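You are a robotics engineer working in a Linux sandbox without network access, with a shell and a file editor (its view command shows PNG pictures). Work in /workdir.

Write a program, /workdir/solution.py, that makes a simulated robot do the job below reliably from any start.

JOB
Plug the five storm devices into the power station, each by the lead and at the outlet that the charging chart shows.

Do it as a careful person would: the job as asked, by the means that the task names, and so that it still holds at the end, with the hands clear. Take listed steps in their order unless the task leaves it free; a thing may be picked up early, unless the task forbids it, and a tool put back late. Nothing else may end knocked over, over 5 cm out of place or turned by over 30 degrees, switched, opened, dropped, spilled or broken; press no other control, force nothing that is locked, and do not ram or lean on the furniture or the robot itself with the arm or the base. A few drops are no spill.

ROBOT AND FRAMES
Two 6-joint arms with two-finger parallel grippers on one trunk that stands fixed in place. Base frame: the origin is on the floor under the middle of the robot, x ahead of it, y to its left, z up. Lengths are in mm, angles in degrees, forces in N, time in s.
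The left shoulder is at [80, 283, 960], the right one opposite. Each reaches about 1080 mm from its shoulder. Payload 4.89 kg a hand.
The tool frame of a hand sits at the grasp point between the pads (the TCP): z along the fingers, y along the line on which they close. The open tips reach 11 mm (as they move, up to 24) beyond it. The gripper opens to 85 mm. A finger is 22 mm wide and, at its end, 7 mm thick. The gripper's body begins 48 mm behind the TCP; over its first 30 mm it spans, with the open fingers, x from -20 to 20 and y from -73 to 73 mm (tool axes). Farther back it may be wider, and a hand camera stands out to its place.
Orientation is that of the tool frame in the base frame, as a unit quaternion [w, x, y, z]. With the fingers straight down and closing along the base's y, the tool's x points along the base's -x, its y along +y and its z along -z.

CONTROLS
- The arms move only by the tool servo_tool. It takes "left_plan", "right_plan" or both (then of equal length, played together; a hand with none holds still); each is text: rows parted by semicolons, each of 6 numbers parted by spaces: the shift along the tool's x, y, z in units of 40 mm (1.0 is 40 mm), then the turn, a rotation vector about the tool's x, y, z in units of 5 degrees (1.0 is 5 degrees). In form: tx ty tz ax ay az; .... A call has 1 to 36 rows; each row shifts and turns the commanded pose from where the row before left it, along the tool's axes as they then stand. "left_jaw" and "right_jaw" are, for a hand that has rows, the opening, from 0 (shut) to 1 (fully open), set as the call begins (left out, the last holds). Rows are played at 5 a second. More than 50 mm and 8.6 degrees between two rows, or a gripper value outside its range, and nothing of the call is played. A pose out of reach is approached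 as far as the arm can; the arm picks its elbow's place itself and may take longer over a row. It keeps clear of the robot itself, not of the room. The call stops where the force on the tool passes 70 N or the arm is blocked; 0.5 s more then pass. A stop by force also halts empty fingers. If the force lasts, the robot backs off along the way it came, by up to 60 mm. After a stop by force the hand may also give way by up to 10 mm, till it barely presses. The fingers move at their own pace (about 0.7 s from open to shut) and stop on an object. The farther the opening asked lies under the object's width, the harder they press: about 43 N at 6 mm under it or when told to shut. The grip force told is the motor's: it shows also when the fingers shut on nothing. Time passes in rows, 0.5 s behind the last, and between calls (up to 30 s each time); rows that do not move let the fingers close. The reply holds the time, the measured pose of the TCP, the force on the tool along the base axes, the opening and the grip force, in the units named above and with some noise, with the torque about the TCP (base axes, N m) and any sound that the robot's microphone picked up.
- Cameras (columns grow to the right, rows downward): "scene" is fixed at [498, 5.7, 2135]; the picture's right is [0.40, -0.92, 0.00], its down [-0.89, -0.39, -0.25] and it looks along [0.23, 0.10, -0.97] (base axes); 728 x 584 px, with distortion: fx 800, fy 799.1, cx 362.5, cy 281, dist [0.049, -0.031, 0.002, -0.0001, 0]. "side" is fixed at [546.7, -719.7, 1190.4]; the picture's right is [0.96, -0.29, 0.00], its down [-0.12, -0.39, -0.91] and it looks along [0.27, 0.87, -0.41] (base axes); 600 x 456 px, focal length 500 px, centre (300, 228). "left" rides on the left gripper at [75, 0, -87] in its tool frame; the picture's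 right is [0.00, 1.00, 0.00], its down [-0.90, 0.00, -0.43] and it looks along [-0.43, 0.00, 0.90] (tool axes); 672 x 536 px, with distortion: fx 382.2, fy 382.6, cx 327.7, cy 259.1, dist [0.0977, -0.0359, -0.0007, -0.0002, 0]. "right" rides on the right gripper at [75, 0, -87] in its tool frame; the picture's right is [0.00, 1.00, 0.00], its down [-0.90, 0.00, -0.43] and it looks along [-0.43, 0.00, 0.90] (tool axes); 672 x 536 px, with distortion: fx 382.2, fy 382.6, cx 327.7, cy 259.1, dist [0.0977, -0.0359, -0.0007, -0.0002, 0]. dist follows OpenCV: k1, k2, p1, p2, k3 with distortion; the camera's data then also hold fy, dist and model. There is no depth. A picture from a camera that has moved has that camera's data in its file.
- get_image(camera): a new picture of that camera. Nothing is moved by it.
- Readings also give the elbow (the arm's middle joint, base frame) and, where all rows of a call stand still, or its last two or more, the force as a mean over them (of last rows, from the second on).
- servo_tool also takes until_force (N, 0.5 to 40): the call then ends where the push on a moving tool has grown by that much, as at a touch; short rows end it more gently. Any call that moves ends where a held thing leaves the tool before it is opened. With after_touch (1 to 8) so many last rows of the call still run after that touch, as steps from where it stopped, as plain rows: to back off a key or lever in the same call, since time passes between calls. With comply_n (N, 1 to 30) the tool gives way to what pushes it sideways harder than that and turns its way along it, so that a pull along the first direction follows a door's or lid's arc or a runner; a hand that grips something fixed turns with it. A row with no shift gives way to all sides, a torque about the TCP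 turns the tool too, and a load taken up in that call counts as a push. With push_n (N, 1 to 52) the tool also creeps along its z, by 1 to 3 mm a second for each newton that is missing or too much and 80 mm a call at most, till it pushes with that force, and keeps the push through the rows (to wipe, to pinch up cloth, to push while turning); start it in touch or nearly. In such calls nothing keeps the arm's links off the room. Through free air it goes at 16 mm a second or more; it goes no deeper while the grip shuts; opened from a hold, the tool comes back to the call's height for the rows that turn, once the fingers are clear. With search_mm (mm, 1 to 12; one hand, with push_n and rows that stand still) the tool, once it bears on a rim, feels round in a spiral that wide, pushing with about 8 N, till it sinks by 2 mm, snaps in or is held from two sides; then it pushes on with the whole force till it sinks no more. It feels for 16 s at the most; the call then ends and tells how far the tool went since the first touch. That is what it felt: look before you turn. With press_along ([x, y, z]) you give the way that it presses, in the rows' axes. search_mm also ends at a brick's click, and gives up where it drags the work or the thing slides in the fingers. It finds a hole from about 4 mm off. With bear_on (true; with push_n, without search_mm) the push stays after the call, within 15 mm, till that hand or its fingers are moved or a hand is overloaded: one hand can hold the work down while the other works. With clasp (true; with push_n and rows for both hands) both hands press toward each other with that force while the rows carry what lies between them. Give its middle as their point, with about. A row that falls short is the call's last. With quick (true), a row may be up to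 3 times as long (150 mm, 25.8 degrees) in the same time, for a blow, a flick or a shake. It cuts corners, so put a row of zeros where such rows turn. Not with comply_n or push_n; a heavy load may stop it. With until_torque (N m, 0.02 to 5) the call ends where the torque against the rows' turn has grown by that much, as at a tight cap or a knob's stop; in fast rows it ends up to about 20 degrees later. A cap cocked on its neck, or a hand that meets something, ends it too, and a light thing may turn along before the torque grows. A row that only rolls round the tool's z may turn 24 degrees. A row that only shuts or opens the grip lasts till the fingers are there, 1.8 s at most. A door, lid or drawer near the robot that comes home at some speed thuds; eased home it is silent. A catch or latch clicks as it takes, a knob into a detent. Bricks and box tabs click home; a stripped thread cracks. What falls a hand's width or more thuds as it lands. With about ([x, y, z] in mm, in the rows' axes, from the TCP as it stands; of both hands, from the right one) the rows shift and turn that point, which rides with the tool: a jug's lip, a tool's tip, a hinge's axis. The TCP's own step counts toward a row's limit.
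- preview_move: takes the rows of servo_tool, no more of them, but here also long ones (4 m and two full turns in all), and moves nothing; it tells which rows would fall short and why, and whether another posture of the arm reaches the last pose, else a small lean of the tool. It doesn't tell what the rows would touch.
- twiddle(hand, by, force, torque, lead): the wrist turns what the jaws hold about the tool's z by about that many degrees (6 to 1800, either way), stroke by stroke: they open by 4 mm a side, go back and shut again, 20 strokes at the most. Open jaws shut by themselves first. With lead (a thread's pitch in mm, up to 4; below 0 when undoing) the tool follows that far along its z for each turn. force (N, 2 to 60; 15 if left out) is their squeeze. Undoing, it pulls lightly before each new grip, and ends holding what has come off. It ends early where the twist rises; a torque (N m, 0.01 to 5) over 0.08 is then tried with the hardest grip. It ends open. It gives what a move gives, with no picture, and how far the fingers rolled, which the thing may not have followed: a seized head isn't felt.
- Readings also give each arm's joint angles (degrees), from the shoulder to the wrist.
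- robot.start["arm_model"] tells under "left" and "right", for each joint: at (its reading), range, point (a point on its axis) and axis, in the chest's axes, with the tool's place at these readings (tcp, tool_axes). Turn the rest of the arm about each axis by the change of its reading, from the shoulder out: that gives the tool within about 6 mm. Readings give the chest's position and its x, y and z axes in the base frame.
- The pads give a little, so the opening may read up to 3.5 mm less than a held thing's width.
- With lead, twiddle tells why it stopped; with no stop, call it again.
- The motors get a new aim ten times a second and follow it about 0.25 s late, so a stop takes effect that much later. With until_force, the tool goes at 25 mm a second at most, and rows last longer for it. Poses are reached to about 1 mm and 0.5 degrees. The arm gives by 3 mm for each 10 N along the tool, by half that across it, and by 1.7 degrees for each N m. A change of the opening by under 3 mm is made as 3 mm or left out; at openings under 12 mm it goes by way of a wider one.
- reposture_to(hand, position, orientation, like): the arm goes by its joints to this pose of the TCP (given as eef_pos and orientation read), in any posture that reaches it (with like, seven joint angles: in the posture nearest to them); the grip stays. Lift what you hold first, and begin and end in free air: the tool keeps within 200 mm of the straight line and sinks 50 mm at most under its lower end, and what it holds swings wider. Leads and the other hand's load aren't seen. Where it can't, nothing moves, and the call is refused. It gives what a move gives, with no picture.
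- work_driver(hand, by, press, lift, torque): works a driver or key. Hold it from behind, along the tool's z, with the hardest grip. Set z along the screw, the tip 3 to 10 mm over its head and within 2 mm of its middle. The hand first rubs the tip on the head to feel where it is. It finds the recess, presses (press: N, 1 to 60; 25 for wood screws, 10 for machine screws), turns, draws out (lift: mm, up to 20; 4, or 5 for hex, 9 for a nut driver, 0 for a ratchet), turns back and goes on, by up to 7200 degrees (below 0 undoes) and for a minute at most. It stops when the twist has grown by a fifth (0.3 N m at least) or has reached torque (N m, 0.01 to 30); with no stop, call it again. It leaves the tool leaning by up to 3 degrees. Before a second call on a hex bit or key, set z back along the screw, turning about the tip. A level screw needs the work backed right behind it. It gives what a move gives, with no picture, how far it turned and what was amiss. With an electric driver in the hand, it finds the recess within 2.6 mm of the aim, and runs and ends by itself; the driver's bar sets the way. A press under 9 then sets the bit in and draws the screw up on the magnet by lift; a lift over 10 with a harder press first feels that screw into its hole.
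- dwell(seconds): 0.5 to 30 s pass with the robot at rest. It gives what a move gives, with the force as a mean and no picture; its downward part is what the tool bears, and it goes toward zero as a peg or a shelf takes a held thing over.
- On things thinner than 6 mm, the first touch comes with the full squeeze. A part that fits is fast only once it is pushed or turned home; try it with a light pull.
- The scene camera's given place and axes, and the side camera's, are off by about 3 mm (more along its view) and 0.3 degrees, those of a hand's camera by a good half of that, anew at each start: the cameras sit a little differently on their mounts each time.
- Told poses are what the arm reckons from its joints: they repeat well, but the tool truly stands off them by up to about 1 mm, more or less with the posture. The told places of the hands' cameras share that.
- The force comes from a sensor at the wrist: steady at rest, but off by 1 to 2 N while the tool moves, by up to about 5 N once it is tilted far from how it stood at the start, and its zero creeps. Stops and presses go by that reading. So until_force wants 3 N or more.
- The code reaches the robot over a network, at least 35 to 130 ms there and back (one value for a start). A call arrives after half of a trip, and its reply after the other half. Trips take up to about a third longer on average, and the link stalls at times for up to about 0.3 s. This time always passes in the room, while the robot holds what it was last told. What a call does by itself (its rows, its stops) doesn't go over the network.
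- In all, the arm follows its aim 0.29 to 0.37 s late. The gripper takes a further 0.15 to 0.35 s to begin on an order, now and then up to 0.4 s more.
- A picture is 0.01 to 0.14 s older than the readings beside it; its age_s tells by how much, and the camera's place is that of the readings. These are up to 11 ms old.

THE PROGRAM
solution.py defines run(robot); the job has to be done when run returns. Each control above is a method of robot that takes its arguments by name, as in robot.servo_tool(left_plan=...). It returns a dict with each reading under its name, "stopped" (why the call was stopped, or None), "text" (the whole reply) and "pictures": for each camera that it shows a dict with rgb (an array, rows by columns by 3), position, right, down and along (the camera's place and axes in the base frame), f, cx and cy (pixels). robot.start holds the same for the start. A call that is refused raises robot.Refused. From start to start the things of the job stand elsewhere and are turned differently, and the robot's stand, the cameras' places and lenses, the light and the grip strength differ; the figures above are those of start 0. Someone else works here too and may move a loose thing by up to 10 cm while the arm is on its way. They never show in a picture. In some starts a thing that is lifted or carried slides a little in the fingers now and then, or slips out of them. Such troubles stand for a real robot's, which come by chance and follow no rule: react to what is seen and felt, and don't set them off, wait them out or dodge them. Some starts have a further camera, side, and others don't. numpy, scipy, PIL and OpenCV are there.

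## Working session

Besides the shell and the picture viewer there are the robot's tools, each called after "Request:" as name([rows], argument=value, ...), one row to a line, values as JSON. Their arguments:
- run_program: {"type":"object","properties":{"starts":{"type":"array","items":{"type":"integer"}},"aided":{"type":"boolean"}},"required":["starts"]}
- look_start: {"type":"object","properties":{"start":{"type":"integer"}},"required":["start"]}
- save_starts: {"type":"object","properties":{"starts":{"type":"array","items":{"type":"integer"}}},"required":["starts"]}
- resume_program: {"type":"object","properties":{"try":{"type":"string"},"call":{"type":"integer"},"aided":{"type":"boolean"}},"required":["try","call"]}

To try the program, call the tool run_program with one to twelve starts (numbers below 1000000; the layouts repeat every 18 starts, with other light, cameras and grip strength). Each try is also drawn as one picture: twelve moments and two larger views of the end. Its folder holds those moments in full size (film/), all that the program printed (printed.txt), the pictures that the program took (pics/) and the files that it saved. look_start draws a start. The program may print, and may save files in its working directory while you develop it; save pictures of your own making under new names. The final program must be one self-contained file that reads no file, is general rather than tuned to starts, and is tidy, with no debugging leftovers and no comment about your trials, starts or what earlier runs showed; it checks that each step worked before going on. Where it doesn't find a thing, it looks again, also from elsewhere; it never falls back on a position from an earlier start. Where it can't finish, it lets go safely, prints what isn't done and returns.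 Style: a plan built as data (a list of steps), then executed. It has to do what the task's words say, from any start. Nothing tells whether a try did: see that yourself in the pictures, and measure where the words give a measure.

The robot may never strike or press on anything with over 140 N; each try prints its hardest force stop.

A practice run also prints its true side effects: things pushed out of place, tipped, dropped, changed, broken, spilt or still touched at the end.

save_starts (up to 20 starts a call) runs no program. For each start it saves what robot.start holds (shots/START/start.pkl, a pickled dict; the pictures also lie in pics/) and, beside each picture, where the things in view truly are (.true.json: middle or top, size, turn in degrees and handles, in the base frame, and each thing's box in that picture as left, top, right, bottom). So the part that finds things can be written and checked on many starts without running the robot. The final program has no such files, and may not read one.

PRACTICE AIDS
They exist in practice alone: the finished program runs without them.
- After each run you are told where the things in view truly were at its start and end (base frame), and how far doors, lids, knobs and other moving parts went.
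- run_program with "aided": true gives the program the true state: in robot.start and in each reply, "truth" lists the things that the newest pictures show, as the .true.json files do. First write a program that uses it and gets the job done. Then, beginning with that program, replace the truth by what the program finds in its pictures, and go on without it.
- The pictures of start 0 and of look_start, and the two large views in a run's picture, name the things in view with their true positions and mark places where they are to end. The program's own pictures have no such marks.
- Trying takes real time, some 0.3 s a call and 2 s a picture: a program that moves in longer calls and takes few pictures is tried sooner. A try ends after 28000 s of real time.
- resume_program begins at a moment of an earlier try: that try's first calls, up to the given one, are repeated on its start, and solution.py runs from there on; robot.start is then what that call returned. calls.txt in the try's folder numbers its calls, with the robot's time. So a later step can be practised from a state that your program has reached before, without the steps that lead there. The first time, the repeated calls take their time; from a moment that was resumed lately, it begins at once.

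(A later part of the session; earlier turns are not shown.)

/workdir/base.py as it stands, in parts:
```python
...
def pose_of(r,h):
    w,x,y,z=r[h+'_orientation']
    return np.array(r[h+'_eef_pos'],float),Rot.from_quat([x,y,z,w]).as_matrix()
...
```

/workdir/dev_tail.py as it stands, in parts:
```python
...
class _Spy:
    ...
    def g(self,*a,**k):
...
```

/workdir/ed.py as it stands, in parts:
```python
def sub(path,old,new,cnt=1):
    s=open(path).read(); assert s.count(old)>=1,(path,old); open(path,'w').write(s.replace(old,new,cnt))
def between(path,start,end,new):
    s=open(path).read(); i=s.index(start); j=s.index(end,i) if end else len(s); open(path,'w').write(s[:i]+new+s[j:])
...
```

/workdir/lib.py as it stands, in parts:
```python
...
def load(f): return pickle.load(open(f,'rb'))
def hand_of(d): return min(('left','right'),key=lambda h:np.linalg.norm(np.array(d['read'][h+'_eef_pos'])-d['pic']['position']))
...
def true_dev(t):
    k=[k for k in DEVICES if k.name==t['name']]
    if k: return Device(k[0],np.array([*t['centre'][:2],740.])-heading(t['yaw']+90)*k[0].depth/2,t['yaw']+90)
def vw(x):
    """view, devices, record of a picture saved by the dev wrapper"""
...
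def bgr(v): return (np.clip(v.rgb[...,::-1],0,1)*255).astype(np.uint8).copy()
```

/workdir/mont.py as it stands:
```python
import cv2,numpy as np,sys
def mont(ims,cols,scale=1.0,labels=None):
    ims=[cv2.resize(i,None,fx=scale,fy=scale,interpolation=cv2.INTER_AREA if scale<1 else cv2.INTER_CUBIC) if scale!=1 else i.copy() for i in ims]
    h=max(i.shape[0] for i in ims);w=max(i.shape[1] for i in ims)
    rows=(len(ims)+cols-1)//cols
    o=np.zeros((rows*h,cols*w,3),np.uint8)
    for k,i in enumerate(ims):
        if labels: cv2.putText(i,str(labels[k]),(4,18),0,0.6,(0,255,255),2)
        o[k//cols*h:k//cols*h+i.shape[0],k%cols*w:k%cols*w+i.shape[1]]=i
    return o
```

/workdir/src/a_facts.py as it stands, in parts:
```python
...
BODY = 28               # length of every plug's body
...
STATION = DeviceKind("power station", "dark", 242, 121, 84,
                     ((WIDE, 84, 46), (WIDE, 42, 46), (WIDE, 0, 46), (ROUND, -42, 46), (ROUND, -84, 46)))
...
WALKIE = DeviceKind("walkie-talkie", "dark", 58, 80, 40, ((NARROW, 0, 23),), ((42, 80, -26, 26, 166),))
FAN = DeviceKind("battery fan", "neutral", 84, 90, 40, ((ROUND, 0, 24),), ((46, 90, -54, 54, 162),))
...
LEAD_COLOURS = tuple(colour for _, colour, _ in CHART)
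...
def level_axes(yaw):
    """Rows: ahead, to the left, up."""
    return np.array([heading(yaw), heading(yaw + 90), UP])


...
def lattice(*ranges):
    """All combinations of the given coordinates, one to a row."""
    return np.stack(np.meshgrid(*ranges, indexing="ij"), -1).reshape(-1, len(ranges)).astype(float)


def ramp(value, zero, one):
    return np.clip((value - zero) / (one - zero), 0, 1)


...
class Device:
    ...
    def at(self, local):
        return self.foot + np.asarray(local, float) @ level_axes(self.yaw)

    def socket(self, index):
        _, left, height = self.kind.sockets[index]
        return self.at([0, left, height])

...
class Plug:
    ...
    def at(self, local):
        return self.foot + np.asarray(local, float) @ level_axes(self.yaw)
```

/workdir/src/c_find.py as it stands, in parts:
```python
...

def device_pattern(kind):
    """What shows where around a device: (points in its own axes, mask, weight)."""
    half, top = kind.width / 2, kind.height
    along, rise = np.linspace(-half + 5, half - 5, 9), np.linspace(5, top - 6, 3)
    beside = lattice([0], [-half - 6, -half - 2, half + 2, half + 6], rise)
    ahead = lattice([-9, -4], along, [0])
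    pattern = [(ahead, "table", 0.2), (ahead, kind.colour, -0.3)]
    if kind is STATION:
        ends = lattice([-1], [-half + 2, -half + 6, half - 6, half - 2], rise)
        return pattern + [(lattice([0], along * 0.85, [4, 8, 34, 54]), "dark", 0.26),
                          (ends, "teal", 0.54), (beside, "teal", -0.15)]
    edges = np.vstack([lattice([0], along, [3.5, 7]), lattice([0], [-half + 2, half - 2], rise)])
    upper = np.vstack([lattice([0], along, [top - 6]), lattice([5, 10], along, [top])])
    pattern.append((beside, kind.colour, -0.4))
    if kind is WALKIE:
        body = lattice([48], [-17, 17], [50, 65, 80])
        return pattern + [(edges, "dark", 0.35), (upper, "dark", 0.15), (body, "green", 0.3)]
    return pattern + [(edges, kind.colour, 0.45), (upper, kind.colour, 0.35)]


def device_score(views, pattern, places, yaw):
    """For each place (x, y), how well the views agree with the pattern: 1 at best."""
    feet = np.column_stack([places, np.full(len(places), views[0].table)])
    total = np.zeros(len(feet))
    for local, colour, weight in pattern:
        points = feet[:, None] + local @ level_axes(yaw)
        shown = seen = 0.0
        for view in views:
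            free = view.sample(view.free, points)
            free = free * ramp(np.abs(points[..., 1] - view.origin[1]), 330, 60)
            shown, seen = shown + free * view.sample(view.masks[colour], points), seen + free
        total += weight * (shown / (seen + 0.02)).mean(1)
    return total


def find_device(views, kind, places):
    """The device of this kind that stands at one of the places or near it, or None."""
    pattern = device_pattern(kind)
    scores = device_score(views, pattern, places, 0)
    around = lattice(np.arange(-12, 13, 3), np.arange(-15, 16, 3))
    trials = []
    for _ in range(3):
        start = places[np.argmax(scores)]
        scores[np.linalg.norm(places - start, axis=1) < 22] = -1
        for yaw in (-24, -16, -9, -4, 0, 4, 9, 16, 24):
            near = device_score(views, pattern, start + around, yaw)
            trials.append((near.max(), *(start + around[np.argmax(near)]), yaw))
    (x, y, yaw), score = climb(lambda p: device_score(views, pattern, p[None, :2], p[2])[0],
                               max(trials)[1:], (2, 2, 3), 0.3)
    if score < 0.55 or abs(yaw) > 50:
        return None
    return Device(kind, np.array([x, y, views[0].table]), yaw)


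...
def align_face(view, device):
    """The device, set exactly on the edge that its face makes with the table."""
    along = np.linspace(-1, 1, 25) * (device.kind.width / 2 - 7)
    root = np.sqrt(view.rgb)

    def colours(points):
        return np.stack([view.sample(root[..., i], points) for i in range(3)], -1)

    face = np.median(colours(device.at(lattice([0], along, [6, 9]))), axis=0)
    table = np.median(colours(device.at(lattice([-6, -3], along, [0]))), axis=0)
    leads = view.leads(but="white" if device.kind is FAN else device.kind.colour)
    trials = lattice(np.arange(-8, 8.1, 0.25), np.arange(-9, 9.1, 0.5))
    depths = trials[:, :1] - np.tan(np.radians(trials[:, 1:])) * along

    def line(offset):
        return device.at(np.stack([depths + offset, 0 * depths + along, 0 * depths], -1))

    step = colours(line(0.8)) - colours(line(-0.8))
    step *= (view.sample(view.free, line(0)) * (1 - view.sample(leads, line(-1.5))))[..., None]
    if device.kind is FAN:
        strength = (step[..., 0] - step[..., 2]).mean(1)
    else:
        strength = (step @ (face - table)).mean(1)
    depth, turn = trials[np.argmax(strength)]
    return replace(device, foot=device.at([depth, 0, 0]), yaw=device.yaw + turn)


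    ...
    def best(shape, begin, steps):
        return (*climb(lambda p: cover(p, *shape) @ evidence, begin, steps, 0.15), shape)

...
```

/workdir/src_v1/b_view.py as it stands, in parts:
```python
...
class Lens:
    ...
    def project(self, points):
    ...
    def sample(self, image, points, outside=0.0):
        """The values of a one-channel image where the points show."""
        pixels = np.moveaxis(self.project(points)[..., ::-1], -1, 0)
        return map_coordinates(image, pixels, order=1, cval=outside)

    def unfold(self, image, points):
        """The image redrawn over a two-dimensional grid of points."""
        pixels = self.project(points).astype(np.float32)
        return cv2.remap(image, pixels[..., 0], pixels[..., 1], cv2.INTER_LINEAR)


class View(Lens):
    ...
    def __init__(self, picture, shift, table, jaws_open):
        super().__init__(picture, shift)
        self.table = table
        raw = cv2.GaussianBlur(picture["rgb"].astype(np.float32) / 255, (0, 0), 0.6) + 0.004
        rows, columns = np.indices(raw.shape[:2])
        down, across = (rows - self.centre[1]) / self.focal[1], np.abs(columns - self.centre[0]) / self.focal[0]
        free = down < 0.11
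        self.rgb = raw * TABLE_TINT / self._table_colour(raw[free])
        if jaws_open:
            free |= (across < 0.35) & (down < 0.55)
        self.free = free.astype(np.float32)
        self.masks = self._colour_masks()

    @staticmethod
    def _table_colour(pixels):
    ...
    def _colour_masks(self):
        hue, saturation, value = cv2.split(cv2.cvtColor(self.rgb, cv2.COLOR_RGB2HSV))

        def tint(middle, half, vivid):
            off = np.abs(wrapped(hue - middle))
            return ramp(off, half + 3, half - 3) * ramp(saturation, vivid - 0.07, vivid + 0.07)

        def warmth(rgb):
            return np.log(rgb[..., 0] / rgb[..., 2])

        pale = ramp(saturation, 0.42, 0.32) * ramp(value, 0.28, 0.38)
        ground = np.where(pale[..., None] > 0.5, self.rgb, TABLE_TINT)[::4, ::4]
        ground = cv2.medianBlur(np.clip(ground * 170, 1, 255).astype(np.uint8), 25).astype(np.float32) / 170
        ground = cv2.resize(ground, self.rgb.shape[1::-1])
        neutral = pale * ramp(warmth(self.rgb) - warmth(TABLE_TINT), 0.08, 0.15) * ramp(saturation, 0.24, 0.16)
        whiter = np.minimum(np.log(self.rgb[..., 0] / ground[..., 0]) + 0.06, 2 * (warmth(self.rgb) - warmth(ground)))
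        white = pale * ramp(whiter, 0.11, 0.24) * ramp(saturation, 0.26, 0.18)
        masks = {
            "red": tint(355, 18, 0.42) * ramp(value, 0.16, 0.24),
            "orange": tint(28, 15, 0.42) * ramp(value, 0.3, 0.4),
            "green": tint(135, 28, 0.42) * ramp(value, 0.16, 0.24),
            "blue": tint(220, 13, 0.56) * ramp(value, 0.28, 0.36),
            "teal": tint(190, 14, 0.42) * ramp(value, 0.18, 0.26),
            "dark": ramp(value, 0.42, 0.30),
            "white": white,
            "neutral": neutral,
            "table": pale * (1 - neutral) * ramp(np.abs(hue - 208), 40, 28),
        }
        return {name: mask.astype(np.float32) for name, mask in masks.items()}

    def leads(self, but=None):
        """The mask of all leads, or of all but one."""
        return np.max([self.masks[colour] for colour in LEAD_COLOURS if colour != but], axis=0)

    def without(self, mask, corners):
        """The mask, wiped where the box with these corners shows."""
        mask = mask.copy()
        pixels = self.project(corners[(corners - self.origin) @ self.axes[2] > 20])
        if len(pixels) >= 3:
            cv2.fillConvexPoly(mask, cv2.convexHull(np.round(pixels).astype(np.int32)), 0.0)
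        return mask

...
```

```bash
cd /workdir && cat > t1.py <<'E'
from lib import *
R='runs/026_start43/'
ims=[]
for n in (118,75,*[int(x.split('/p')[-1][:3]) for x in sorted(glob.glob(R+'p*_locate.pkl'))[10:12]]):
  v,D,d=vw(R+f'p{n:03d}'); 
  for t in d['truth']:
    x=true_dev(t)
    if x: 
        print(n,x.kind.name,x.foot,x.yaw,device_score([v],device_pattern(x.kind),x.foot[None,:2],x.yaw),[(part[1],part[2],round((device_score([v],[part],x.foot[None,:2],x.yaw)/part[2])[0],2)) for part in device_pattern(x.kind)])
  if n in (118,75): ims+=[bgr(v)[::-1,::-1].copy(),(np.dstack([v.masks['table'],v.masks['dark'],v.masks['teal']])*255).astype(np.uint8)[::-1,::-1].copy()]
cv2.imwrite('v/a.png',mont(ims,2,0.9,['']*4))
E
python t1.py; cat t_find.py
```

```text
118 walkie-talkie [ 871. -375.  740.] 0.0 [0.4] [('table', 0.2, np.float64(0.43)), ('dark', -0.3, np.float64(0.33)), ('dark', -0.4, np.float64(0.49)), ('dark', 0.35, np.float64(0.64)), ('dark', 0.15, np.float64(0.88)), ('green', 0.3, np.float64(0.98))]
75 power station [847.8   9.6 740. ] -12.0 [0.4] [('table', 0.2, np.float64(0.15)), ('dark', -0.3, np.float64(0.47)), ('dark', 0.26, np.float64(0.71)), ('teal', 0.54, np.float64(0.64)), ('teal', -0.15, np.float64(0.13))]
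19 walkie-talkie [ 854.  -374.7  740. ] 1.0 [0.6] [('table', 0.2, np.float64(0.98)), ('dark', -0.3, np.float64(0.04)), ('dark', -0.4, np.float64(0.49)), ('dark', 0.35, np.float64(0.85)), ('dark', 0.15, np.float64(0.87)), ('green', 0.3, np.float64(0.65))]
20 walkie-talkie [ 854.  -374.7  740. ] 1.0 [0.7] [('table', 0.2, np.float64(0.92)), ('dark', -0.3, np.float64(0.17)), ('dark', -0.4, np.float64(0.49)), ('dark', 0.35, np.float64(0.89)), ('dark', 0.15, np.float64(0.93)), ('green', 0.3, np.float64(0.98))]
from lib import *
import sys
for run in sum((sorted(glob.glob(f'runs/{a}*')) for a in sys.argv[1:]),[]):
    X=(sorted(glob.glob(run+'/p*_survey.pkl')) or sorted(glob.glob(run+'/p*_find_devices.pkl')))[:5]
    if not X: continue
    views=[vw(x)[0] if 'mount' in load(x) else view_of(x)[0] for x in X]; s=''
    T={}
    for x in sorted(glob.glob(run+'/p[0-9]*.pkl'))[:22]:
        for t in load(x).get('truth') or []:
            if true_dev(t): T.setdefault(t['name'],true_dev(t))
    for k in DEVICES:
        f=find_device(views,k,lattice(np.arange(700,1000,8),np.arange(-600,640,8)))
        s+=f" |{k.name.split()[-1][:4]} "+('NONE' if f is None else f"{device_score(views,device_pattern(k),f.foot[None,:2],f.yaw)[0]:.2f} "+(f"{(f.foot-T[k.name].foot)[0]:.0f},{(f.foot-T[k.name].foot)[1]:.0f},{f.yaw-T[k.name].yaw:.0f}" if k.name in T else f"@{f.foot[1]:.0f}"))
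    print(run[5:],s)
```

View /workdir/v/a.png

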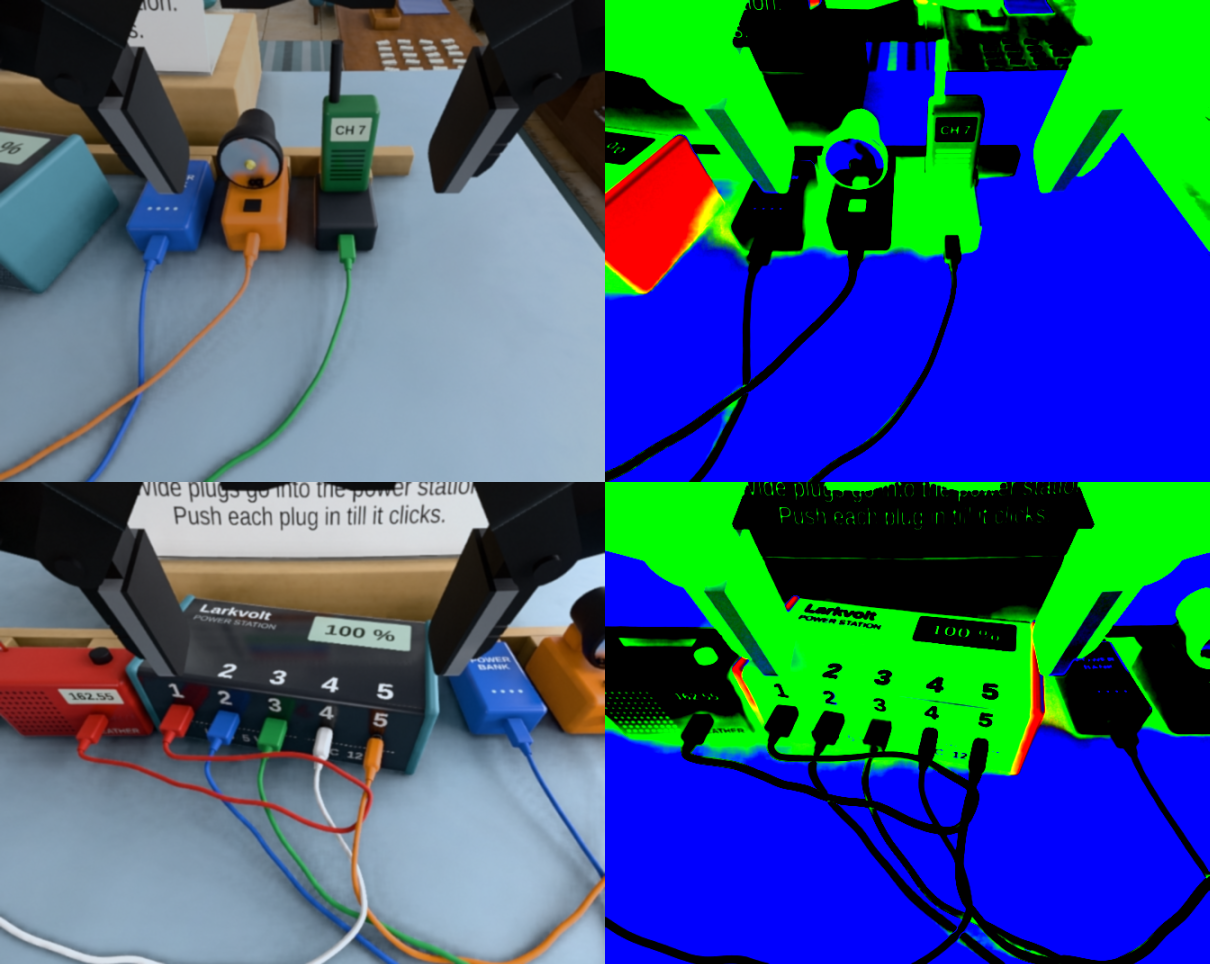

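```bash
cd /workdir && cat > t1.py <<'E'
from lib import *
rows=[]
for run in sorted(glob.glob('runs/02[2-6]_*')):
  X=sorted(glob.glob(run+'/p*_locate.pkl')); got={}
  for x in X:
    d=load(x)
    for t in d['truth'] or []:
        D=true_dev(t)
        if D and D.kind in (WALKIE,STATION) and abs(d['pic']['position'][1]-D.foot[1])<40: got[D.kind.name]=(x,D)
  s=run[5:]
  for n,(x,D) in sorted(got.items()):
    v,_,d=vw(x); hsv=cv2.cvtColor(v.rgb,cv2.COLOR_RGB2HSV); h=D.kind.width/2
    def st(P): 
        P=D.at(P); return '%3.0f/%.2f/%.2f'%tuple(np.median(v.sample(hsv[...,i],P)) for i in range(3))
    al=np.linspace(-h+12,h-12,9)
    s+=f" | {n[:4]} face {st(lattice([0],al,[5,8]))} top {st(lattice([8,12],al,[D.kind.height]))} ah {st(lattice([-4],al,[0]))} bes {st(lattice([0],[h+6,h+3],[5,15,25]))}"
  print(s)
E
python t1.py
```

```text
022_start20 | powe face 204/0.53/0.17 top 215/0.09/0.27 ah 207/0.27/0.47 bes 220/0.28/0.11 | walk face 206/0.43/0.14 top 211/0.25/0.19 ah 206/0.26/0.47 bes 213/0.11/0.22
022_start21 | powe face 205/0.64/0.15 top 215/0.14/0.25 ah 206/0.29/0.42 bes 215/0.35/0.19 | walk face 209/0.52/0.15 top 214/0.29/0.22 ah 207/0.30/0.44 bes 322/0.21/0.15
022_start23 | powe face 201/0.58/0.17 top 211/0.12/0.24 ah 206/0.27/0.47 bes 206/0.31/0.25 | walk face 204/0.52/0.12 top 207/0.26/0.20 ah 206/0.26/0.49 bes 207/0.08/0.20
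022_start27 | powe face 201/0.76/0.12 top 215/0.13/0.20 ah 204/0.33/0.37 bes 205/0.34/0.20 | walk face 202/0.61/0.11 top 208/0.33/0.17 ah 204/0.32/0.34 bes 209/0.19/0.31
022_start29 | powe face 204/0.66/0.13 top 213/0.10/0.22 ah 206/0.30/0.40 bes 207/0.47/0.11 | walk face 209/0.56/0.10 top 214/0.27/0.16 ah 207/0.29/0.37 bes  85/0.31/0.10
022_start33 | powe face 203/0.80/0.14 top 214/0.23/0.24 ah 205/0.36/0.39 bes 210/0.77/0.12 | walk face 206/0.75/0.13 top 206/0.51/0.17 ah 205/0.33/0.43 bes 216/0.26/0.15
023_start29
024_start29
025_start20 | powe face 202/0.54/0.16 top 218/0.08/0.27 ah 207/0.27/0.47 bes 217/0.27/0.10 | walk face 207/0.43/0.14 top 210/0.25/0.19 ah 206/0.26/0.48 bes 211/0.14/0.23
025_start23 | powe face 201/0.60/0.16 top 209/0.12/0.24 ah 205/0.28/0.46 bes 207/0.28/0.23 | walk face 203/0.52/0.12 top 206/0.25/0.20 ah 206/0.26/0.47 bes 212/0.10/0.21
025_start24 | powe face 201/0.70/0.13 top 210/0.10/0.23 ah 205/0.32/0.38 bes 205/0.53/0.14 | walk face 204/0.52/0.12 top 208/0.28/0.17 ah 205/0.29/0.38 bes  22/0.35/0.13
025_start27 | powe face 201/0.73/0.13 top 216/0.13/0.21 ah 205/0.31/0.39 bes 205/0.34/0.22 | walk face 201/0.65/0.10 top 209/0.33/0.17 ah 204/0.32/0.34 bes 209/0.19/0.30
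025_start29 | powe face 205/0.64/0.13 top 210/0.11/0.23 ah 205/0.30/0.37 bes 211/0.40/0.12 | walk face 208/0.60/0.10 top 214/0.28/0.16 ah 205/0.29/0.38 bes  15/0.35/0.09
025_start33 | powe face 203/0.82/0.14 top 213/0.20/0.25 ah 204/0.37/0.38 bes 216/0.67/0.10 | walk face 206/0.74/0.13 top 206/0.53/0.17 ah 205/0.34/0.41 bes 223/0.27/0.14
026_start29 | powe face 204/0.66/0.13 top 214/0.12/0.24 ah 205/0.30/0.37 bes 208/0.46/0.11 | walk face 209/0.58/0.10 top 215/0.26/0.17 ah 206/0.29/0.37 bes  16/0.40/0.11
026_start36 | powe face 207/0.64/0.18 top 225/0.12/0.29 ah 206/0.33/0.41 bes 218/0.63/0.10 | walk face 212/0.56/0.16 top 207/0.49/0.16 ah 207/0.30/0.47 bes 245/0.22/0.13
026_start37 | powe face 199/0.64/0.14 top 209/0.12/0.22 ah 205/0.31/0.39 bes 201/0.35/0.14 | walk face 201/0.62/0.09 top 206/0.30/0.15 ah 204/0.32/0.34 bes  27/0.45/0.11
026_start39 | powe face 202/0.72/0.14 top 215/0.16/0.22 ah 205/0.31/0.40 bes 209/0.36/0.22 | walk face 206/0.63/0.11 top 211/0.31/0.18 ah 206/0.29/0.39 bes 267/0.10/0.13
026_start40 | powe face 204/0.63/0.17 top 215/0.16/0.22 ah 205/0.30/0.41 bes 209/0.32/0.27 | walk face 207/0.58/0.12 top 213/0.29/0.19 ah 208/0.27/0.45 bes 213/0.13/0.23
026_start43 | powe face 206/0.71/0.19 top 216/0.12/0.30 ah 209/0.48/0.31 bes 345/0.84/0.11 | walk face 143/0.64/0.14 top 215/0.24/0.19 ah 191/0.33/0.42 bes 226/0.17/0.13
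```

```bash
cd /workdir && cat > t1.py <<'E'
from lib import *
ims=[]
for run in ('026_start43','026_start36','025_start27'):
  for x in sorted(glob.glob(f'runs/{run}/p*_locate.pkl')):
    d=load(x)
    D=[true_dev(t) for t in d['truth'] or [] if t['name']=='walkie-talkie']
    if D and abs(d['pic']['position'][1]-D[0].foot[1])<40:
        v,_,d=vw(x); D=D[0]
        a,b=np.meshgrid(np.arange(170,0,-.5),np.arange(40,-40,-.5),indexing='ij')
        P=D.at(np.stack([0*a+48,b,a],-1))
        ims.append(np.hstack([v.unfold(bgr(v),P),cv2.cvtColor((v.unfold(v.masks['green'],P)*255).astype(np.uint8),cv2.COLOR_GRAY2BGR)]))
cv2.imwrite('v/a.png',np.hstack(ims[:1]+ims[2:5]))
E
python t1.py
```

```text
(no output)
```

View /workdir/v/a.png

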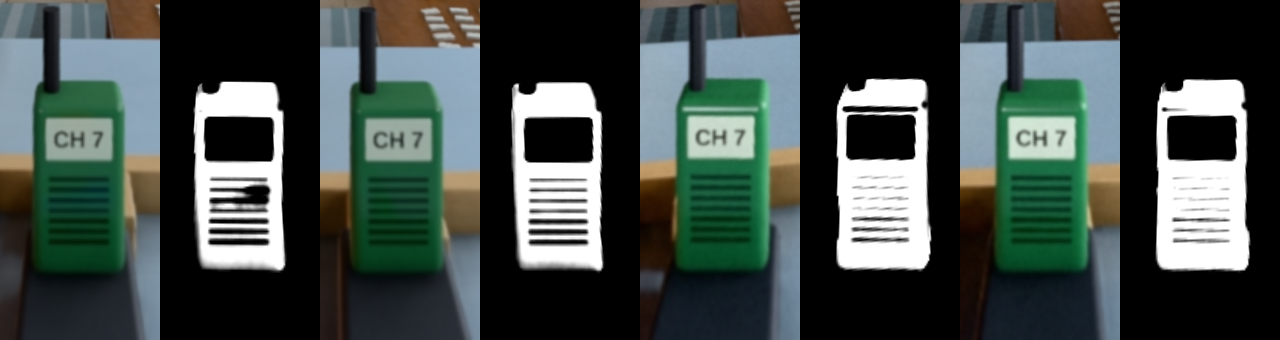

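```bash
cd /workdir && cp -r src src_v2 && cat ed.py && cat > t_loc.py <<'E'
from lib import *
import sys
from collections import defaultdict
S=defaultdict(list)
runs=sum((sorted(glob.glob(f'runs/{a}*')) for a in sys.argv[1:]),[])
for run in runs:
  for x in sorted(glob.glob(run+'/p*_locate.pkl')):
    d=load(x); y=d['pic']['position'][1]
    T=[true_dev(t) for t in d['truth'] or [] if true_dev(t)]
    T=[t for t in T if abs(t.foot[1]-y)<45]
    if not T: continue
    t=T[0]; v,D,d=vw(x)
    f=find_device([v],t.kind,t.foot[:2]+(13,17)+lattice(np.arange(-120,81,6),np.arange(-110,111,6)))
    if f is None: print(x,t.kind.name,'NONE',device_score([v],device_pattern(t.kind),t.foot[None,:2],t.yaw)); continue
    sc=device_score([v],device_pattern(t.kind),f.foot[None,:2],f.yaw)[0]
    f=align_face(v,f); e=[*(f.foot-t.foot)[:2],f.yaw-t.yaw,sc*100]; S[t.kind.name].append(e)
    if abs(e[1])>4 or abs(e[0])>8 or abs(e[2])>3.5: print(x,t.kind.name,np.array(e))
for k,e in S.items(): e=np.array(e); print(k,len(e),'mean',e.mean(0),'sd',e.std(0),'min score',e[:,3].min().round())
E
time python t_loc.py 025 026
```

```text
def sub(path,old,new,cnt=1):
    s=open(path).read(); assert s.count(old)>=1,(path,old); open(path,'w').write(s.replace(old,new,cnt))
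def between(path,start,end,new):
    s=open(path).read(); i=s.index(start); j=s.index(end,i) if end else len(s); open(path,'w').write(s[:i]+new+s[j:])
A,B,C,D,G,J=('/workdir/src/'+n for n in ('a_facts.py','b_view.py','c_find.py','d_arm.py','e_grip.py','f_job.py'))
runs/026_start43/p075_locate.pkl power station NONE [0.4]
runs/026_start43/p086_locate.pkl power station NONE [0.4]
runs/026_start43/p089_locate.pkl power station NONE [0.4]
runs/026_start43/p100_locate.pkl power station NONE [0.4]
runs/026_start43/p103_locate.pkl power station NONE [0.4]
runs/026_start43/p109_locate.pkl power station NONE [0.3]
runs/026_start43/p118_locate.pkl walkie-talkie [ 0.3 29.5 -6.3 70. ]
battery fan 26 mean [-0.2 -0.2 -0.1 96.6] sd [0.9 0.6 0.4 1.9] min score 92.0
weather radio 24 mean [ 0.2 -1.  -0.6 88. ] sd [0.7 0.7 0.3 3.7] min score 78.0
power station 24 mean [ 2.2 -0.1  0.2 76.2] sd [1.1 0.8 0.4 3.1] min score 70.0
searchlight 19 mean [ 1.1  0.3 -0.  90.3] sd [0.9 1.3 0.8 2.3] min score 86.0
walkie-talkie 26 mean [ 0.4  2.4 -0.2 80.9] sd [0.7 5.6 1.3 3.3] min score 70.0
power bank 10 mean [ 0.1 -0.1  0.5 95.6] sd [0.6 0.6 1.  5.6] min score 79.0
real	0m28.146s
user	0m26.881s
sys	0m0.335s
```

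```bash
cd /workdir && python - <<'E'
from ed import *
between(C,'def device_pattern','def find_device','''def device_pattern(kind):
    """What shows where around a device: (points in its own axes, mask, weight)."""
    half, top = kind.width / 2, kind.height
    along, rise = np.linspace(-half + 5, half - 5, 9), np.linspace(5, top - 6, 3)
    beside = lattice([0], [-half - 6, -half - 2, half + 2, half + 6], rise)
    edges = np.vstack([lattice([0], along, [3.5, 7]), lattice([0], [-half + 2, half - 2], rise)])
    upper = np.vstack([lattice([0], along, [top - 6]), lattice([5, 10], along, [top])])
    ahead = lattice([-9, -4], along, [0])
    pattern = [(ahead, "table", 0.2), (ahead, kind.colour, -0.3)]
    if kind is STATION:
        ends = lattice([-1], [-half + 2, -half + 6, half - 6, half - 2], rise)
        return pattern + [(lattice([0], along * 0.85, [4, 8, 34, 54]), "dark", 0.26),
                          (ends, "teal", 0.54), (beside, "teal", -0.15)]
    if kind is WALKIE:
        heights = [45, 60, 80, 100]
        return pattern + [(edges, "dark", 0.2), (lattice([5, 20, 36], [-15, 0, 15], [top]), "dark", 0.15),
                          (lattice([43], [-19, 19], heights), "green", 0.45),
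                          (lattice([43], [-27, 27], heights), "green", -0.3)]
    return pattern + [(edges, kind.colour, 0.45), (upper, kind.colour, 0.35), (beside, kind.colour, -0.4)]


def device_score(views, kind, places, yaw):
    """For each place (x, y), how well the views agree with the device's pattern: 1 at best."""
    feet = np.column_stack([places, np.full(len(places), views[0].table)])
    total = np.zeros(len(feet))
    for local, colour, weight in device_pattern(kind):
        points = feet[:, None] + local @ level_axes(yaw)
        shown = seen = 0.0
        for view in views:
            known = view.sample(view.uncovered(kind), points) * ramp(np.abs(points[..., 1] - view.origin[1]), 330, 60)
            shown, seen = shown + known * view.sample(view.masks[colour], points), seen + known
        total += weight * (shown / (seen + 0.02)).sum(1) / np.maximum((seen / (seen + 0.02)).sum(1), 0.7 * len(local))
    return total


''')
s=open(C).read()
s=s.replace("    pattern = device_pattern(kind)\n    scores","    scores").replace("device_score(views, pattern,","device_score(views, kind,")
s=s.replace("def device_pattern(kind)","@cache\ndef device_pattern(kind)")
s=s.replace('''    leads = view.leads(but="white" if device.kind is FAN else device.kind.colour)
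''','')
s=s.replace('''    step *= (view.sample(view.free, line(0)) * (1 - view.sample(leads, line(-1.5))))[..., None]''','''    step *= view.sample(view.uncovered(device.kind), line(-1.5))[..., None]''')
open(C,'w').write(s)
sub(B,'''        self.masks = self._colour_masks()
''','''        self.masks = self._colour_masks()
        self._uncovered = {}
''')
sub(B,'''    def without(self''','''    def uncovered(self, kind):
        """The mask of what neither the fingers hide nor a lead that can be told from this device."""
        if kind not in self._uncovered:
            alike = {FAN: "white", WALKIE: "green"}.get(kind, kind.colour)
            self._uncovered[kind] = self.free * (1 - self.leads(but=alike))
        return self._uncovered[kind]

    def without(self''')
sub(B,'ramp(value, 0.42, 0.30)','ramp(value, 0.34, 0.23)')
sub(B,'''"table": pale * (1 - neutral) * ramp(np.abs(hue - 208), 40, 28),''','''"table": pale * (1 - neutral) * ramp(np.abs(hue - 208), 40, 28),''')
E
sed -i 's/device_score(\[v\],device_pattern(t.kind)/device_score([v],t.kind/g' t_loc.py; sed -i 's/device_score(views,device_pattern(k)/device_score(views,k/' t_find.py; time python t_loc.py 022 025 026; python t_find.py 020 025 026
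```

```text
runs/022_start20/p020_locate.pkl walkie-talkie [  1.1   4.5  -0.1 100. ]
runs/025_start20/p020_locate.pkl walkie-talkie [  1.7   4.   -0.4 100. ]
runs/026_start43/p075_locate.pkl power station [-13.    0.2   8.7  68.8]
runs/026_start43/p086_locate.pkl power station [-13.6   1.8   8.3  69. ]
runs/026_start43/p089_locate.pkl power station [-13.4   1.2   8.6  69.2]
runs/026_start43/p100_locate.pkl power station [-13.1   0.7   8.6  70.6]
runs/026_start43/p109_locate.pkl power station [-9.7  1.5  4.7 63.4]
battery fan 40 mean [-0.2 -0.3 -0.1 98.5] sd [0.8 0.7 0.4 2. ] min score 93.0
weather radio 41 mean [ 0.2 -1.1 -0.6 90.3] sd [0.6 0.7 0.4 3.6] min score 81.0
power station 42 mean [ 0.5  0.1  1.1 88.7] sd [4.9 0.9 2.5 9.1] min score 63.0
searchlight 43 mean [ 1.3  1.   0.2 93.1] sd [0.7 1.3 0.8 2.3] min score 87.0
walkie-talkie 38 mean [ 0.5  1.8  0.1 97.7] sd [0.7 1.5 0.4 2.9] min score 84.0
power bank 15 mean [ 0.1  0.2  0.5 98.3] sd [0.7 0.7 0.9 4.8] min score 80.0
020_start11  |fan 0.85 3,-0,-1 |radi 0.76 1,-3,1 |stat 0.78 -2,-2,-1 |bank 0.84 0,-2,0 |sear 0.84 @-290 |walk 0.91 -2,-1,-1
020_start14  |fan 0.90 3,-2,2 |radi 0.86 0,-0,-1 |stat 0.91 1,-1,0 |bank 0.90 -0,-2,1 |sear 0.84 1,2,-3 |walk 0.99 4,3,-2
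020_start15  |fan 0.97 3,-1,1 |radi 0.82 1,1,-1 |stat 0.90 @126 |bank 0.94 0,0,-1 |sear 0.88 2,1,-2 |walk 0.92 2,1,-3
020_start17  |fan 0.91 1,1,-2 |radi 0.89 0,-2,1 |stat 0.89 1,0,0 |bank 0.86 -1,-1,-0 |sear 0.85 1,1,-3 |walk 0.95 -1,-4,2
020_start30  |fan 0.87 1,-1,-0 |radi 0.77 1,-1,1 |stat 0.84 -1,-0,-0 |bank 0.85 -2,-1,1 |sear 0.84 -1,1,-1 |walk 0.91 -5,-1,-2
020_start32  |fan 0.91 2,-1,2 |radi 0.84 -0,-3,0 |stat 0.91 0,-1,0 |bank 0.89 -0,-1,1 |sear 0.85 0,2,-2 |walk 0.97 2,3,-6
020_start5  |fan 0.88 2,-1,0 |radi 0.78 1,-2,1 |stat 0.73 -1,-2,-0 |bank 0.86 -1,0,-2 |sear 0.82 @-295 |walk 0.93 -0,-1,-2
020_start9  |fan 0.91 -1,0,-2 |radi 0.76 -3,-0,-0 |stat 0.88 -1,1,1 |bank 0.81 @-202 |sear 0.85 -1,3,-2 |walk 1.00 -1,4,-3
025_start20  |fan 0.90 1,-1,-4 |radi 0.81 -1,-3,0 |stat 0.93 -0,-1,0 |bank 0.92 @-202 |sear 0.85 0,-0,-1 |walk 0.99 1,3,-4
025_start23  |fan 0.90 -0,-1,1 |radi 0.79 -2,-2,1 |stat 0.87 -2,-0,0 |bank 0.88 -2,1,0 |sear 0.84 -1,1,1 |walk 0.98 1,4,-6
025_start24  |fan 0.95 -3,-1,0 |radi 0.79 -4,1,-1 |stat 0.89 -2,2,-1 |bank 0.84 -2,1,-2 |sear 0.90 -3,-0,-0 |walk 0.89 -2,3,-4
025_start27  |fan 0.82 -0,1,-2 |radi 0.70 -1,0,-3 |stat 0.82 -4,1,-0 |bank 0.83 @-202 |sear 0.84 -1,1,2 |walk 0.97 -2,2,-2
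025_start29  |fan 0.89 1,-2,2 |radi 0.81 -3,-2,0 |stat 0.83 -4,-1,-1 |bank 0.89 -2,0,1 |sear 0.80 0,2,1 |walk 0.92 -2,3,-3
025_start33  |fan 1.00 0,-2,-1 |radi 0.79 -2,0,-2 |stat 0.83 -3,-3,1 |bank 0.77 @-49 |sear 0.87 -0,-2,-1 |walk 0.89 -3,-4,2
026_start29  |fan 0.89 -0,-1,-0 |radi 0.81 -3,-2,0 |stat 0.83 -2,-1,-0 |bank 0.88 -2,1,-0 |sear 0.82 -1,-1,1 |walk 0.92 -2,3,-2
026_start36  |fan 0.94 -3,-4,1 |radi 0.81 -5,-2,1 |stat 0.93 -2,1,0 |bank 0.83 @-113 |sear 0.87 -1,-0,-1 |walk 0.91 -1,1,-2
026_start37  |fan 0.87 -2,-2,-1 |radi 0.75 -3,-3,0 |stat 0.83 -3,-1,-0 |bank 0.74 @-208 |sear 0.83 -0,-1,-0 |walk 0.84 -2,-9,7
026_start39  |fan 0.85 -0,-0,-1 |radi 0.80 -1,-1,0 |stat 0.78 -1,-1,0 |bank 0.84 -2,-3,3 |sear 0.81 -3,0,-0 |walk 0.96 -2,2,-5
026_start40  |fan 0.90 1,-1,1 |radi 0.82 -1,-1,-0 |stat 0.85 -1,-1,-0 |bank 0.86 -1,-1,-0 |sear 0.84 1,-1,-0 |walk 0.99 1,2,-5
026_start43  |fan 0.88 -0,0,-0 |radi 0.81 -3,-0,1 |stat 0.83 -2,1,-1 |bank 0.83 @-195 |sear 0.83 -2,3,-1 |walk 0.97 -2,3,-5
real	0m44.238s
user	0m42.037s
sys	0m0.603s
```

```bash
cd /workdir && python - <<'E'
from ed import *
between(C,'        ends = lattice([-1], [-half + 2','    if kind is WALKIE','''        def ends(*insets):
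            lefts = np.outer([1, -1], half - np.array(insets)).ravel()
            return np.vstack([lattice([-1], lefts, rise), lattice([15, 40, 65], lefts, [top + 1])])
        return pattern + [(lattice([0], along * 0.85, [4, 8, 34, 54]), "dark", 0.26),
                          (ends(2, 6), "teal", 0.54), (ends(-5, 13), "teal", -0.25)]
''')
E
time python t_loc.py 025_start2 026; python t_find.py 020 026 | cut -d'|' -f1,4
```

```text
runs/025_start20/p020_locate.pkl walkie-talkie [  1.7   4.   -0.4 100. ]
runs/026_start43/p075_locate.pkl power station [-10.5  -0.   10.5  63.9]
runs/026_start43/p086_locate.pkl power station [-14.9   0.8   7.4  60.9]
runs/026_start43/p089_locate.pkl power station [-13.7   2.1   8.3  61.3]
runs/026_start43/p100_locate.pkl power station [-13.4   1.4   8.3  59.1]
runs/026_start43/p103_locate.pkl power station [-12.8   1.1   8.8  58.9]
runs/026_start43/p109_locate.pkl power station NONE [0.4]
battery fan 24 mean [-0.3 -0.2 -0.  98.5] sd [0.9 0.7 0.4 2. ] min score 93.0
weather radio 22 mean [ 0.2 -0.9 -0.5 90. ] sd [0.8 0.7 0.4 3.5] min score 81.0
power station 27 mean [-0.6  0.3  1.7 67.6] sd [6.1 0.9 3.4 3.6] min score 59.0
searchlight 18 mean [ 1.2  0.3 -0.1 91.9] sd [0.9 1.4 0.8 2.2] min score 87.0
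walkie-talkie 24 mean [ 0.4  1.7  0.  97.1] sd [0.8 1.6 0.4 3.4] min score 84.0
power bank 10 mean [ 0.1 -0.1  0.5 97.6] sd [0.6 0.6 1.  5.7] min score 80.0
020_start11  |stat 0.78 -2,-2,-0 
020_start14  |stat 0.85 2,-1,0 
020_start15  |stat 0.87 @125 
020_start17  |stat 0.82 1,-1,-0 
020_start30  |stat 0.81 -1,-0,-1 
020_start32  |stat 0.84 1,-1,0 
020_start5  |stat 0.76 -2,-2,-1 
020_start9  |stat 0.82 -2,0,-0 
026_start29  |stat 0.79 -3,0,-1 
026_start36  |stat 0.97 -3,1,0 
026_start37  |stat 0.79 -3,-1,-1 
026_start39  |stat 0.73 -1,-1,-0 
026_start40  |stat 0.81 -1,-1,-0 
026_start43  |stat 0.80 -2,1,-1 
real	0m27.242s
user	0m25.387s
sys	0m0.436s
```

```bash
cd /workdir && cat > t1.py <<'E'
from lib import *
v,D,d=vw('runs/026_start43/p075'); t=[true_dev(t) for t in d['truth'] if true_dev(t)][0]
f=find_device([v],STATION,t.foot[:2]+(13,17)+lattice(np.arange(-120,81,6),np.arange(-110,111,6))); g=align_face(v,f); h=align_face(v,t)
print(t.foot,t.yaw,f.foot,f.yaw,g.foot,g.yaw,h.foot,h.yaw)
im=cv2.resize(bgr(v)**1,None,fx=2,fy=2); im=(255*(im/255)**0.6).astype(np.uint8)
for x,c in ((t,(0,255,0)),(f,(0,0,255)),(g,(255,0,255))):
    P=v.project(x.at([[0,-121,0],[0,121,0],[0,121,84],[0,-121,84]]))*2
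    cv2.polylines(im,[P.astype(np.int32)],True,c,1)
cv2.imwrite('v/a.png',im[::-1,::-1][130:700,100:1100])
E
python t1.py
```

```text
[847.8   9.6 740. ] -12.0 [833.8   9.8 741.2] -4.52131290723594 [837.3   9.5 741.2] -1.5213129072359397 [850.    9.1 740. ] -11.5
```

View /workdir/v/a.png

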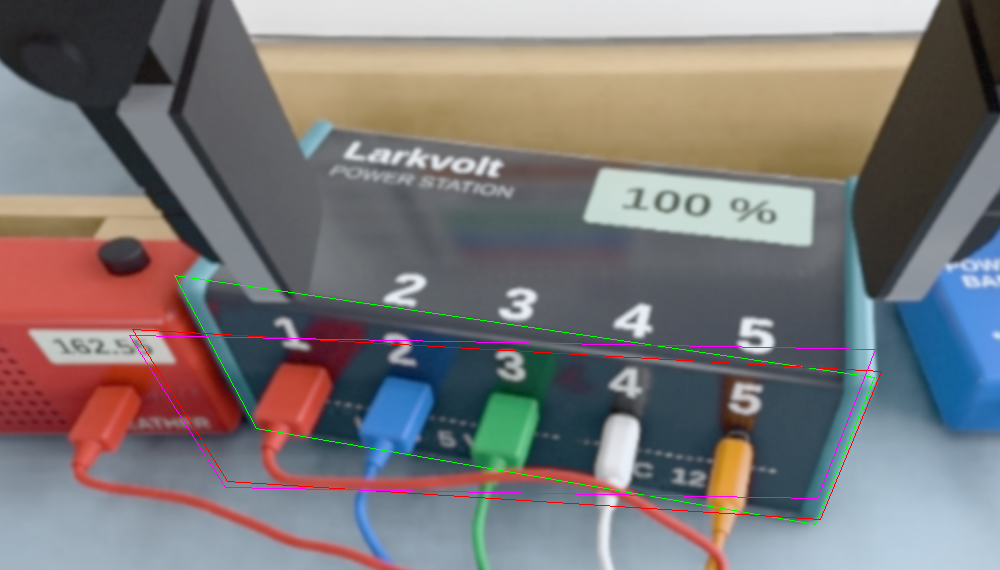

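```bash
cd /workdir && python - <<'E'
from ed import *
between(C,'        def ends(*insets)','    if kind is WALKIE','''        ends = lattice([-1], [-half + 2, -half + 6, half - 6, half - 2], rise)
        return pattern + [(lattice([0], along * 0.85, [4, 8, 34, 54]), "dark", 0.26),
                          (ends, "teal", 0.54), (beside, "teal", -0.15)]
''')
sub(B,'''            alike = {FAN: "white", WALKIE: "green"}.get(kind, kind.colour)
            self._uncovered[kind] = self.free * (1 - self.leads(but=alike))
''','''            leads = self.leads(but={FAN: "white", WALKIE: "green"}.get(kind, kind.colour))
            bulky = cv2.dilate(cv2.erode(leads, np.ones((27, 27))), np.ones((61, 61)))
            self._uncovered[kind] = self.free * (1 - leads * (1 - bulky))
''')
E
time python t_loc.py 025_start2 026; python t_find.py 020 026; python lg.py 026_start43 "orange power station" "blue power bank" -f | tail -12; grep -h "heard" runs/02[56]*/log.txt | head
```

```text
runs/025_start20/p020_locate.pkl walkie-talkie [  1.7   4.   -0.4 100. ]
runs/026_start43/p075_locate.pkl power station [-13.2   0.8   8.6  60.8]
runs/026_start43/p086_locate.pkl power station [-13.1   1.1   8.6  60.7]
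runs/026_start43/p089_locate.pkl power station [-10.8   0.7  10.6  60.4]
runs/026_start43/p109_locate.pkl power station [-9.7  1.5  4.7 63.4]
battery fan 24 mean [-0.3 -0.2 -0.  98.5] sd [0.9 0.7 0.4 2. ] min score 93.0
weather radio 22 mean [ 0.2 -0.9 -0.5 90. ] sd [0.8 0.7 0.4 3.5] min score 81.0
power station 28 mean [ 0.   0.2  1.4 85.8] sd [ 5.   0.9  2.9 13. ] min score 60.0
searchlight 18 mean [ 1.2  0.3 -0.1 91.9] sd [0.9 1.4 0.8 2.2] min score 87.0
walkie-talkie 24 mean [ 0.4  1.7  0.  97.1] sd [0.8 1.6 0.4 3.4] min score 84.0
power bank 10 mean [ 0.1 -0.1  0.5 97.6] sd [0.6 0.6 1.  5.7] min score 80.0
020_start11  |fan 0.85 3,-0,-1 |radi 0.76 1,-3,1 |stat 0.78 -2,-2,-1 |bank 0.84 0,-2,0 |sear 0.84 @-290 |walk 0.91 -2,-1,-1
020_start14  |fan 0.90 3,-2,2 |radi 0.86 0,-0,-1 |stat 0.91 1,-1,1 |bank 0.90 -0,-2,1 |sear 0.84 1,2,-3 |walk 0.99 4,3,-2
020_start15  |fan 0.97 3,-1,1 |radi 0.82 1,1,-1 |stat 0.90 @126 |bank 0.94 0,0,-1 |sear 0.88 2,1,-2 |walk 0.92 2,1,-3
020_start17  |fan 0.91 1,1,-2 |radi 0.89 0,-2,1 |stat 0.89 1,0,0 |bank 0.86 -1,-0,-0 |sear 0.85 1,1,-3 |walk 0.95 -1,-4,2
020_start30  |fan 0.87 1,-1,-0 |radi 0.77 1,-1,1 |stat 0.84 -1,-0,-0 |bank 0.85 -2,-1,1 |sear 0.84 -1,1,-1 |walk 0.91 -5,-1,-2
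020_start32  |fan 0.91 2,-1,2 |radi 0.84 -0,-3,0 |stat 0.92 0,-1,0 |bank 0.89 -0,-1,1 |sear 0.85 0,2,-2 |walk 0.97 2,3,-6
020_start5  |fan 0.88 2,-1,0 |radi 0.78 1,-2,1 |stat 0.73 -1,-2,-0 |bank 0.86 -1,0,-2 |sear 0.82 @-295 |walk 0.93 -0,-1,-2
020_start9  |fan 0.91 -1,0,-2 |radi 0.76 -3,-0,-0 |stat 0.88 -1,1,1 |bank 0.81 @-202 |sear 0.85 -1,3,-2 |walk 1.00 -1,4,-3
026_start29  |fan 0.89 -0,-1,-0 |radi 0.81 -3,-2,0 |stat 0.83 -2,-1,-0 |bank 0.88 -2,1,-0 |sear 0.82 -1,-1,1 |walk 0.92 -2,3,-2
026_start36  |fan 0.94 -3,-4,1 |radi 0.81 -5,-2,1 |stat 0.93 -2,1,0 |bank 0.83 @-113 |sear 0.87 -1,-0,-0 |walk 0.91 -1,1,-2
026_start37  |fan 0.87 -2,-2,-1 |radi 0.75 -3,-3,0 |stat 0.83 -3,-1,-0 |bank 0.74 @-208 |sear 0.83 -0,-1,-0 |walk 0.84 -2,-9,7
026_start39  |fan 0.85 -0,-0,-1 |radi 0.80 -1,-1,0 |stat 0.78 -2,-2,1 |bank 0.84 -2,-3,3 |sear 0.81 -3,0,-0 |walk 0.96 -2,2,-5
026_start40  |fan 0.90 1,-1,1 |radi 0.82 -1,-1,-0 |stat 0.85 -1,-1,-0 |bank 0.86 -1,-1,-0 |sear 0.84 1,-1,-0 |walk 0.99 1,2,-5
026_start43  |fan 0.88 -0,0,-0 |radi 0.81 -3,-0,1 |stat 0.83 -2,1,-1 |bank 0.83 @-195 |sear 0.83 -2,3,-1 |walk 0.97 -2,3,-5
 touch False [733.3 85.4 747. ] [-1. 0.3 0.5]
 lay_down <hold left open 20.1 F [-0.5 0.5 -0.3]> <orange round [728.9 72.3] 73 f0.89> -> None [#269 p44]
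 shift -> True [#269 p44]
 watch -> <orange round [728.2 72.8] 73 f0.84> c0/0/0/0 [#273 p45]
 shut 11.9 [-1.1 0.6 0.5]
 grasp right grip(-4,15,1.0,0.0) -> 11.9 [#282 p45]
 push -> True [#304 p46]
 844.7(-4,1,0) 846.0(-7,0,0) 847.4(-10,-1,-1) 848.3(-11,0,0) 848.7(-15,-0,1) 849.6(-21,-2,2) 849.7(-25,-1,2) 849.8(-32,-1,3) 849.9(-38,-1,4) 850.2(-42,-1,4) 851.0(-44,-0,2) 852.7(-46,0,-0) 855.2(-41,0,1)*
 press_home -> clicked [#304 p46]
 insert -> None [#307 p46]
 is_plugged orange power station 4 -> True [#310 p47]
 connect -> True [#310 p47]
real	0m27.461s
user	0m25.557s
sys	0m0.281s
```

```bash
cd /workdir && cat > t_hook.py <<'E'
from lib import *
import sys
out=[]
for run in sum((sorted(glob.glob(f'runs/{a}*')) for a in sys.argv[1:]),[]):
  for x in sorted(glob.glob(run+'/p*_press_home.pkl')+glob.glob(run+'/p*_insert.pkl')):
    try: v,D,d=vw(x)
    except Exception as e: continue
    h=hand_of(d); p,R=pose_of(d['read'],h); tip=p+23.5*R[:,2]
    T=[t for t in d['truth'] or [] if 'plug' in t['name']]
    if not T: continue
    t=min(T,key=lambda t:np.linalg.norm(np.array(t['centre'])-tip)); col=t['name'].split()[0]
    k,i=min(((k,i) for k in D for i in range(len(k.sockets))),key=lambda a:abs(D[a[0]].socket(a[1])[1]-tip[1]))
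    kind=k.sockets[i][0]; dev=D[k]
    # plug frame at stand-off
    P=dev.socket(i)+(lattice(np.arange(-BODY+6,6.1,1),np.arange(-4,4.1,1),[kind.height/2+2])+[-kind.pin-8,0,0])@level_axes(dev.yaw)
    r={c:v.sample(v.masks[c],P).sum() for c in LEAD_COLOURS if c!=col}
    c=max(r,key=r.get); out.append((r[c],c,col,k.name,x,v.project(P).mean(0)))
out.sort(key=lambda r:-r[0]); print(len(out))
for r in out[:12]: print(round(r[0],1),r[1:5])
ims=[]
for r in out[:12]:
    im=load(r[4])['pic']['rgb'][...,::-1]; u,w=r[5].astype(int); ims.append(np.ascontiguousarray(im[max(w-110,0):w+110,u-150:u+150][::-1,::-1]))
cv2.imwrite('v/a.png',mont(ims,4,1,[r[4][5:20] for r in out[:12]]))
E
python t_hook.py 020 021 022 025 026
```

```text
222
77.4 ('red', 'orange', 'power station', 'runs/026_start43/p046_press_home.pkl')
0.2 ('white', 'blue', 'power station', 'runs/022_start29/p115_insert.pkl')
0.1 ('white', 'blue', 'power station', 'runs/022_start29/p118_insert.pkl')
0.0 ('red', 'orange', 'power station', 'runs/025_start20/p049_press_home.pkl')
0.0 ('red', 'orange', 'power station', 'runs/025_start29/p049_press_home.pkl')
0.0 ('red', 'orange', 'power station', 'runs/022_start21/p044_insert.pkl')
0.0 ('red', 'blue', 'power station', 'runs/021_start19/p023_insert.pkl')
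0.0 ('blue', 'red', 'power station', 'runs/021_start19/p028_insert.pkl')
0.0 ('red', 'white', 'power station', 'runs/021_start19/p049_insert.pkl')
0.0 ('red', 'orange', 'power station', 'runs/021_start19/p054_insert.pkl')
0.0 ('red', 'blue', 'power bank', 'runs/021_start19/p058_insert.pkl')
0.0 ('blue', 'red', 'weather radio', 'runs/021_start19/p063_insert.pkl')
```

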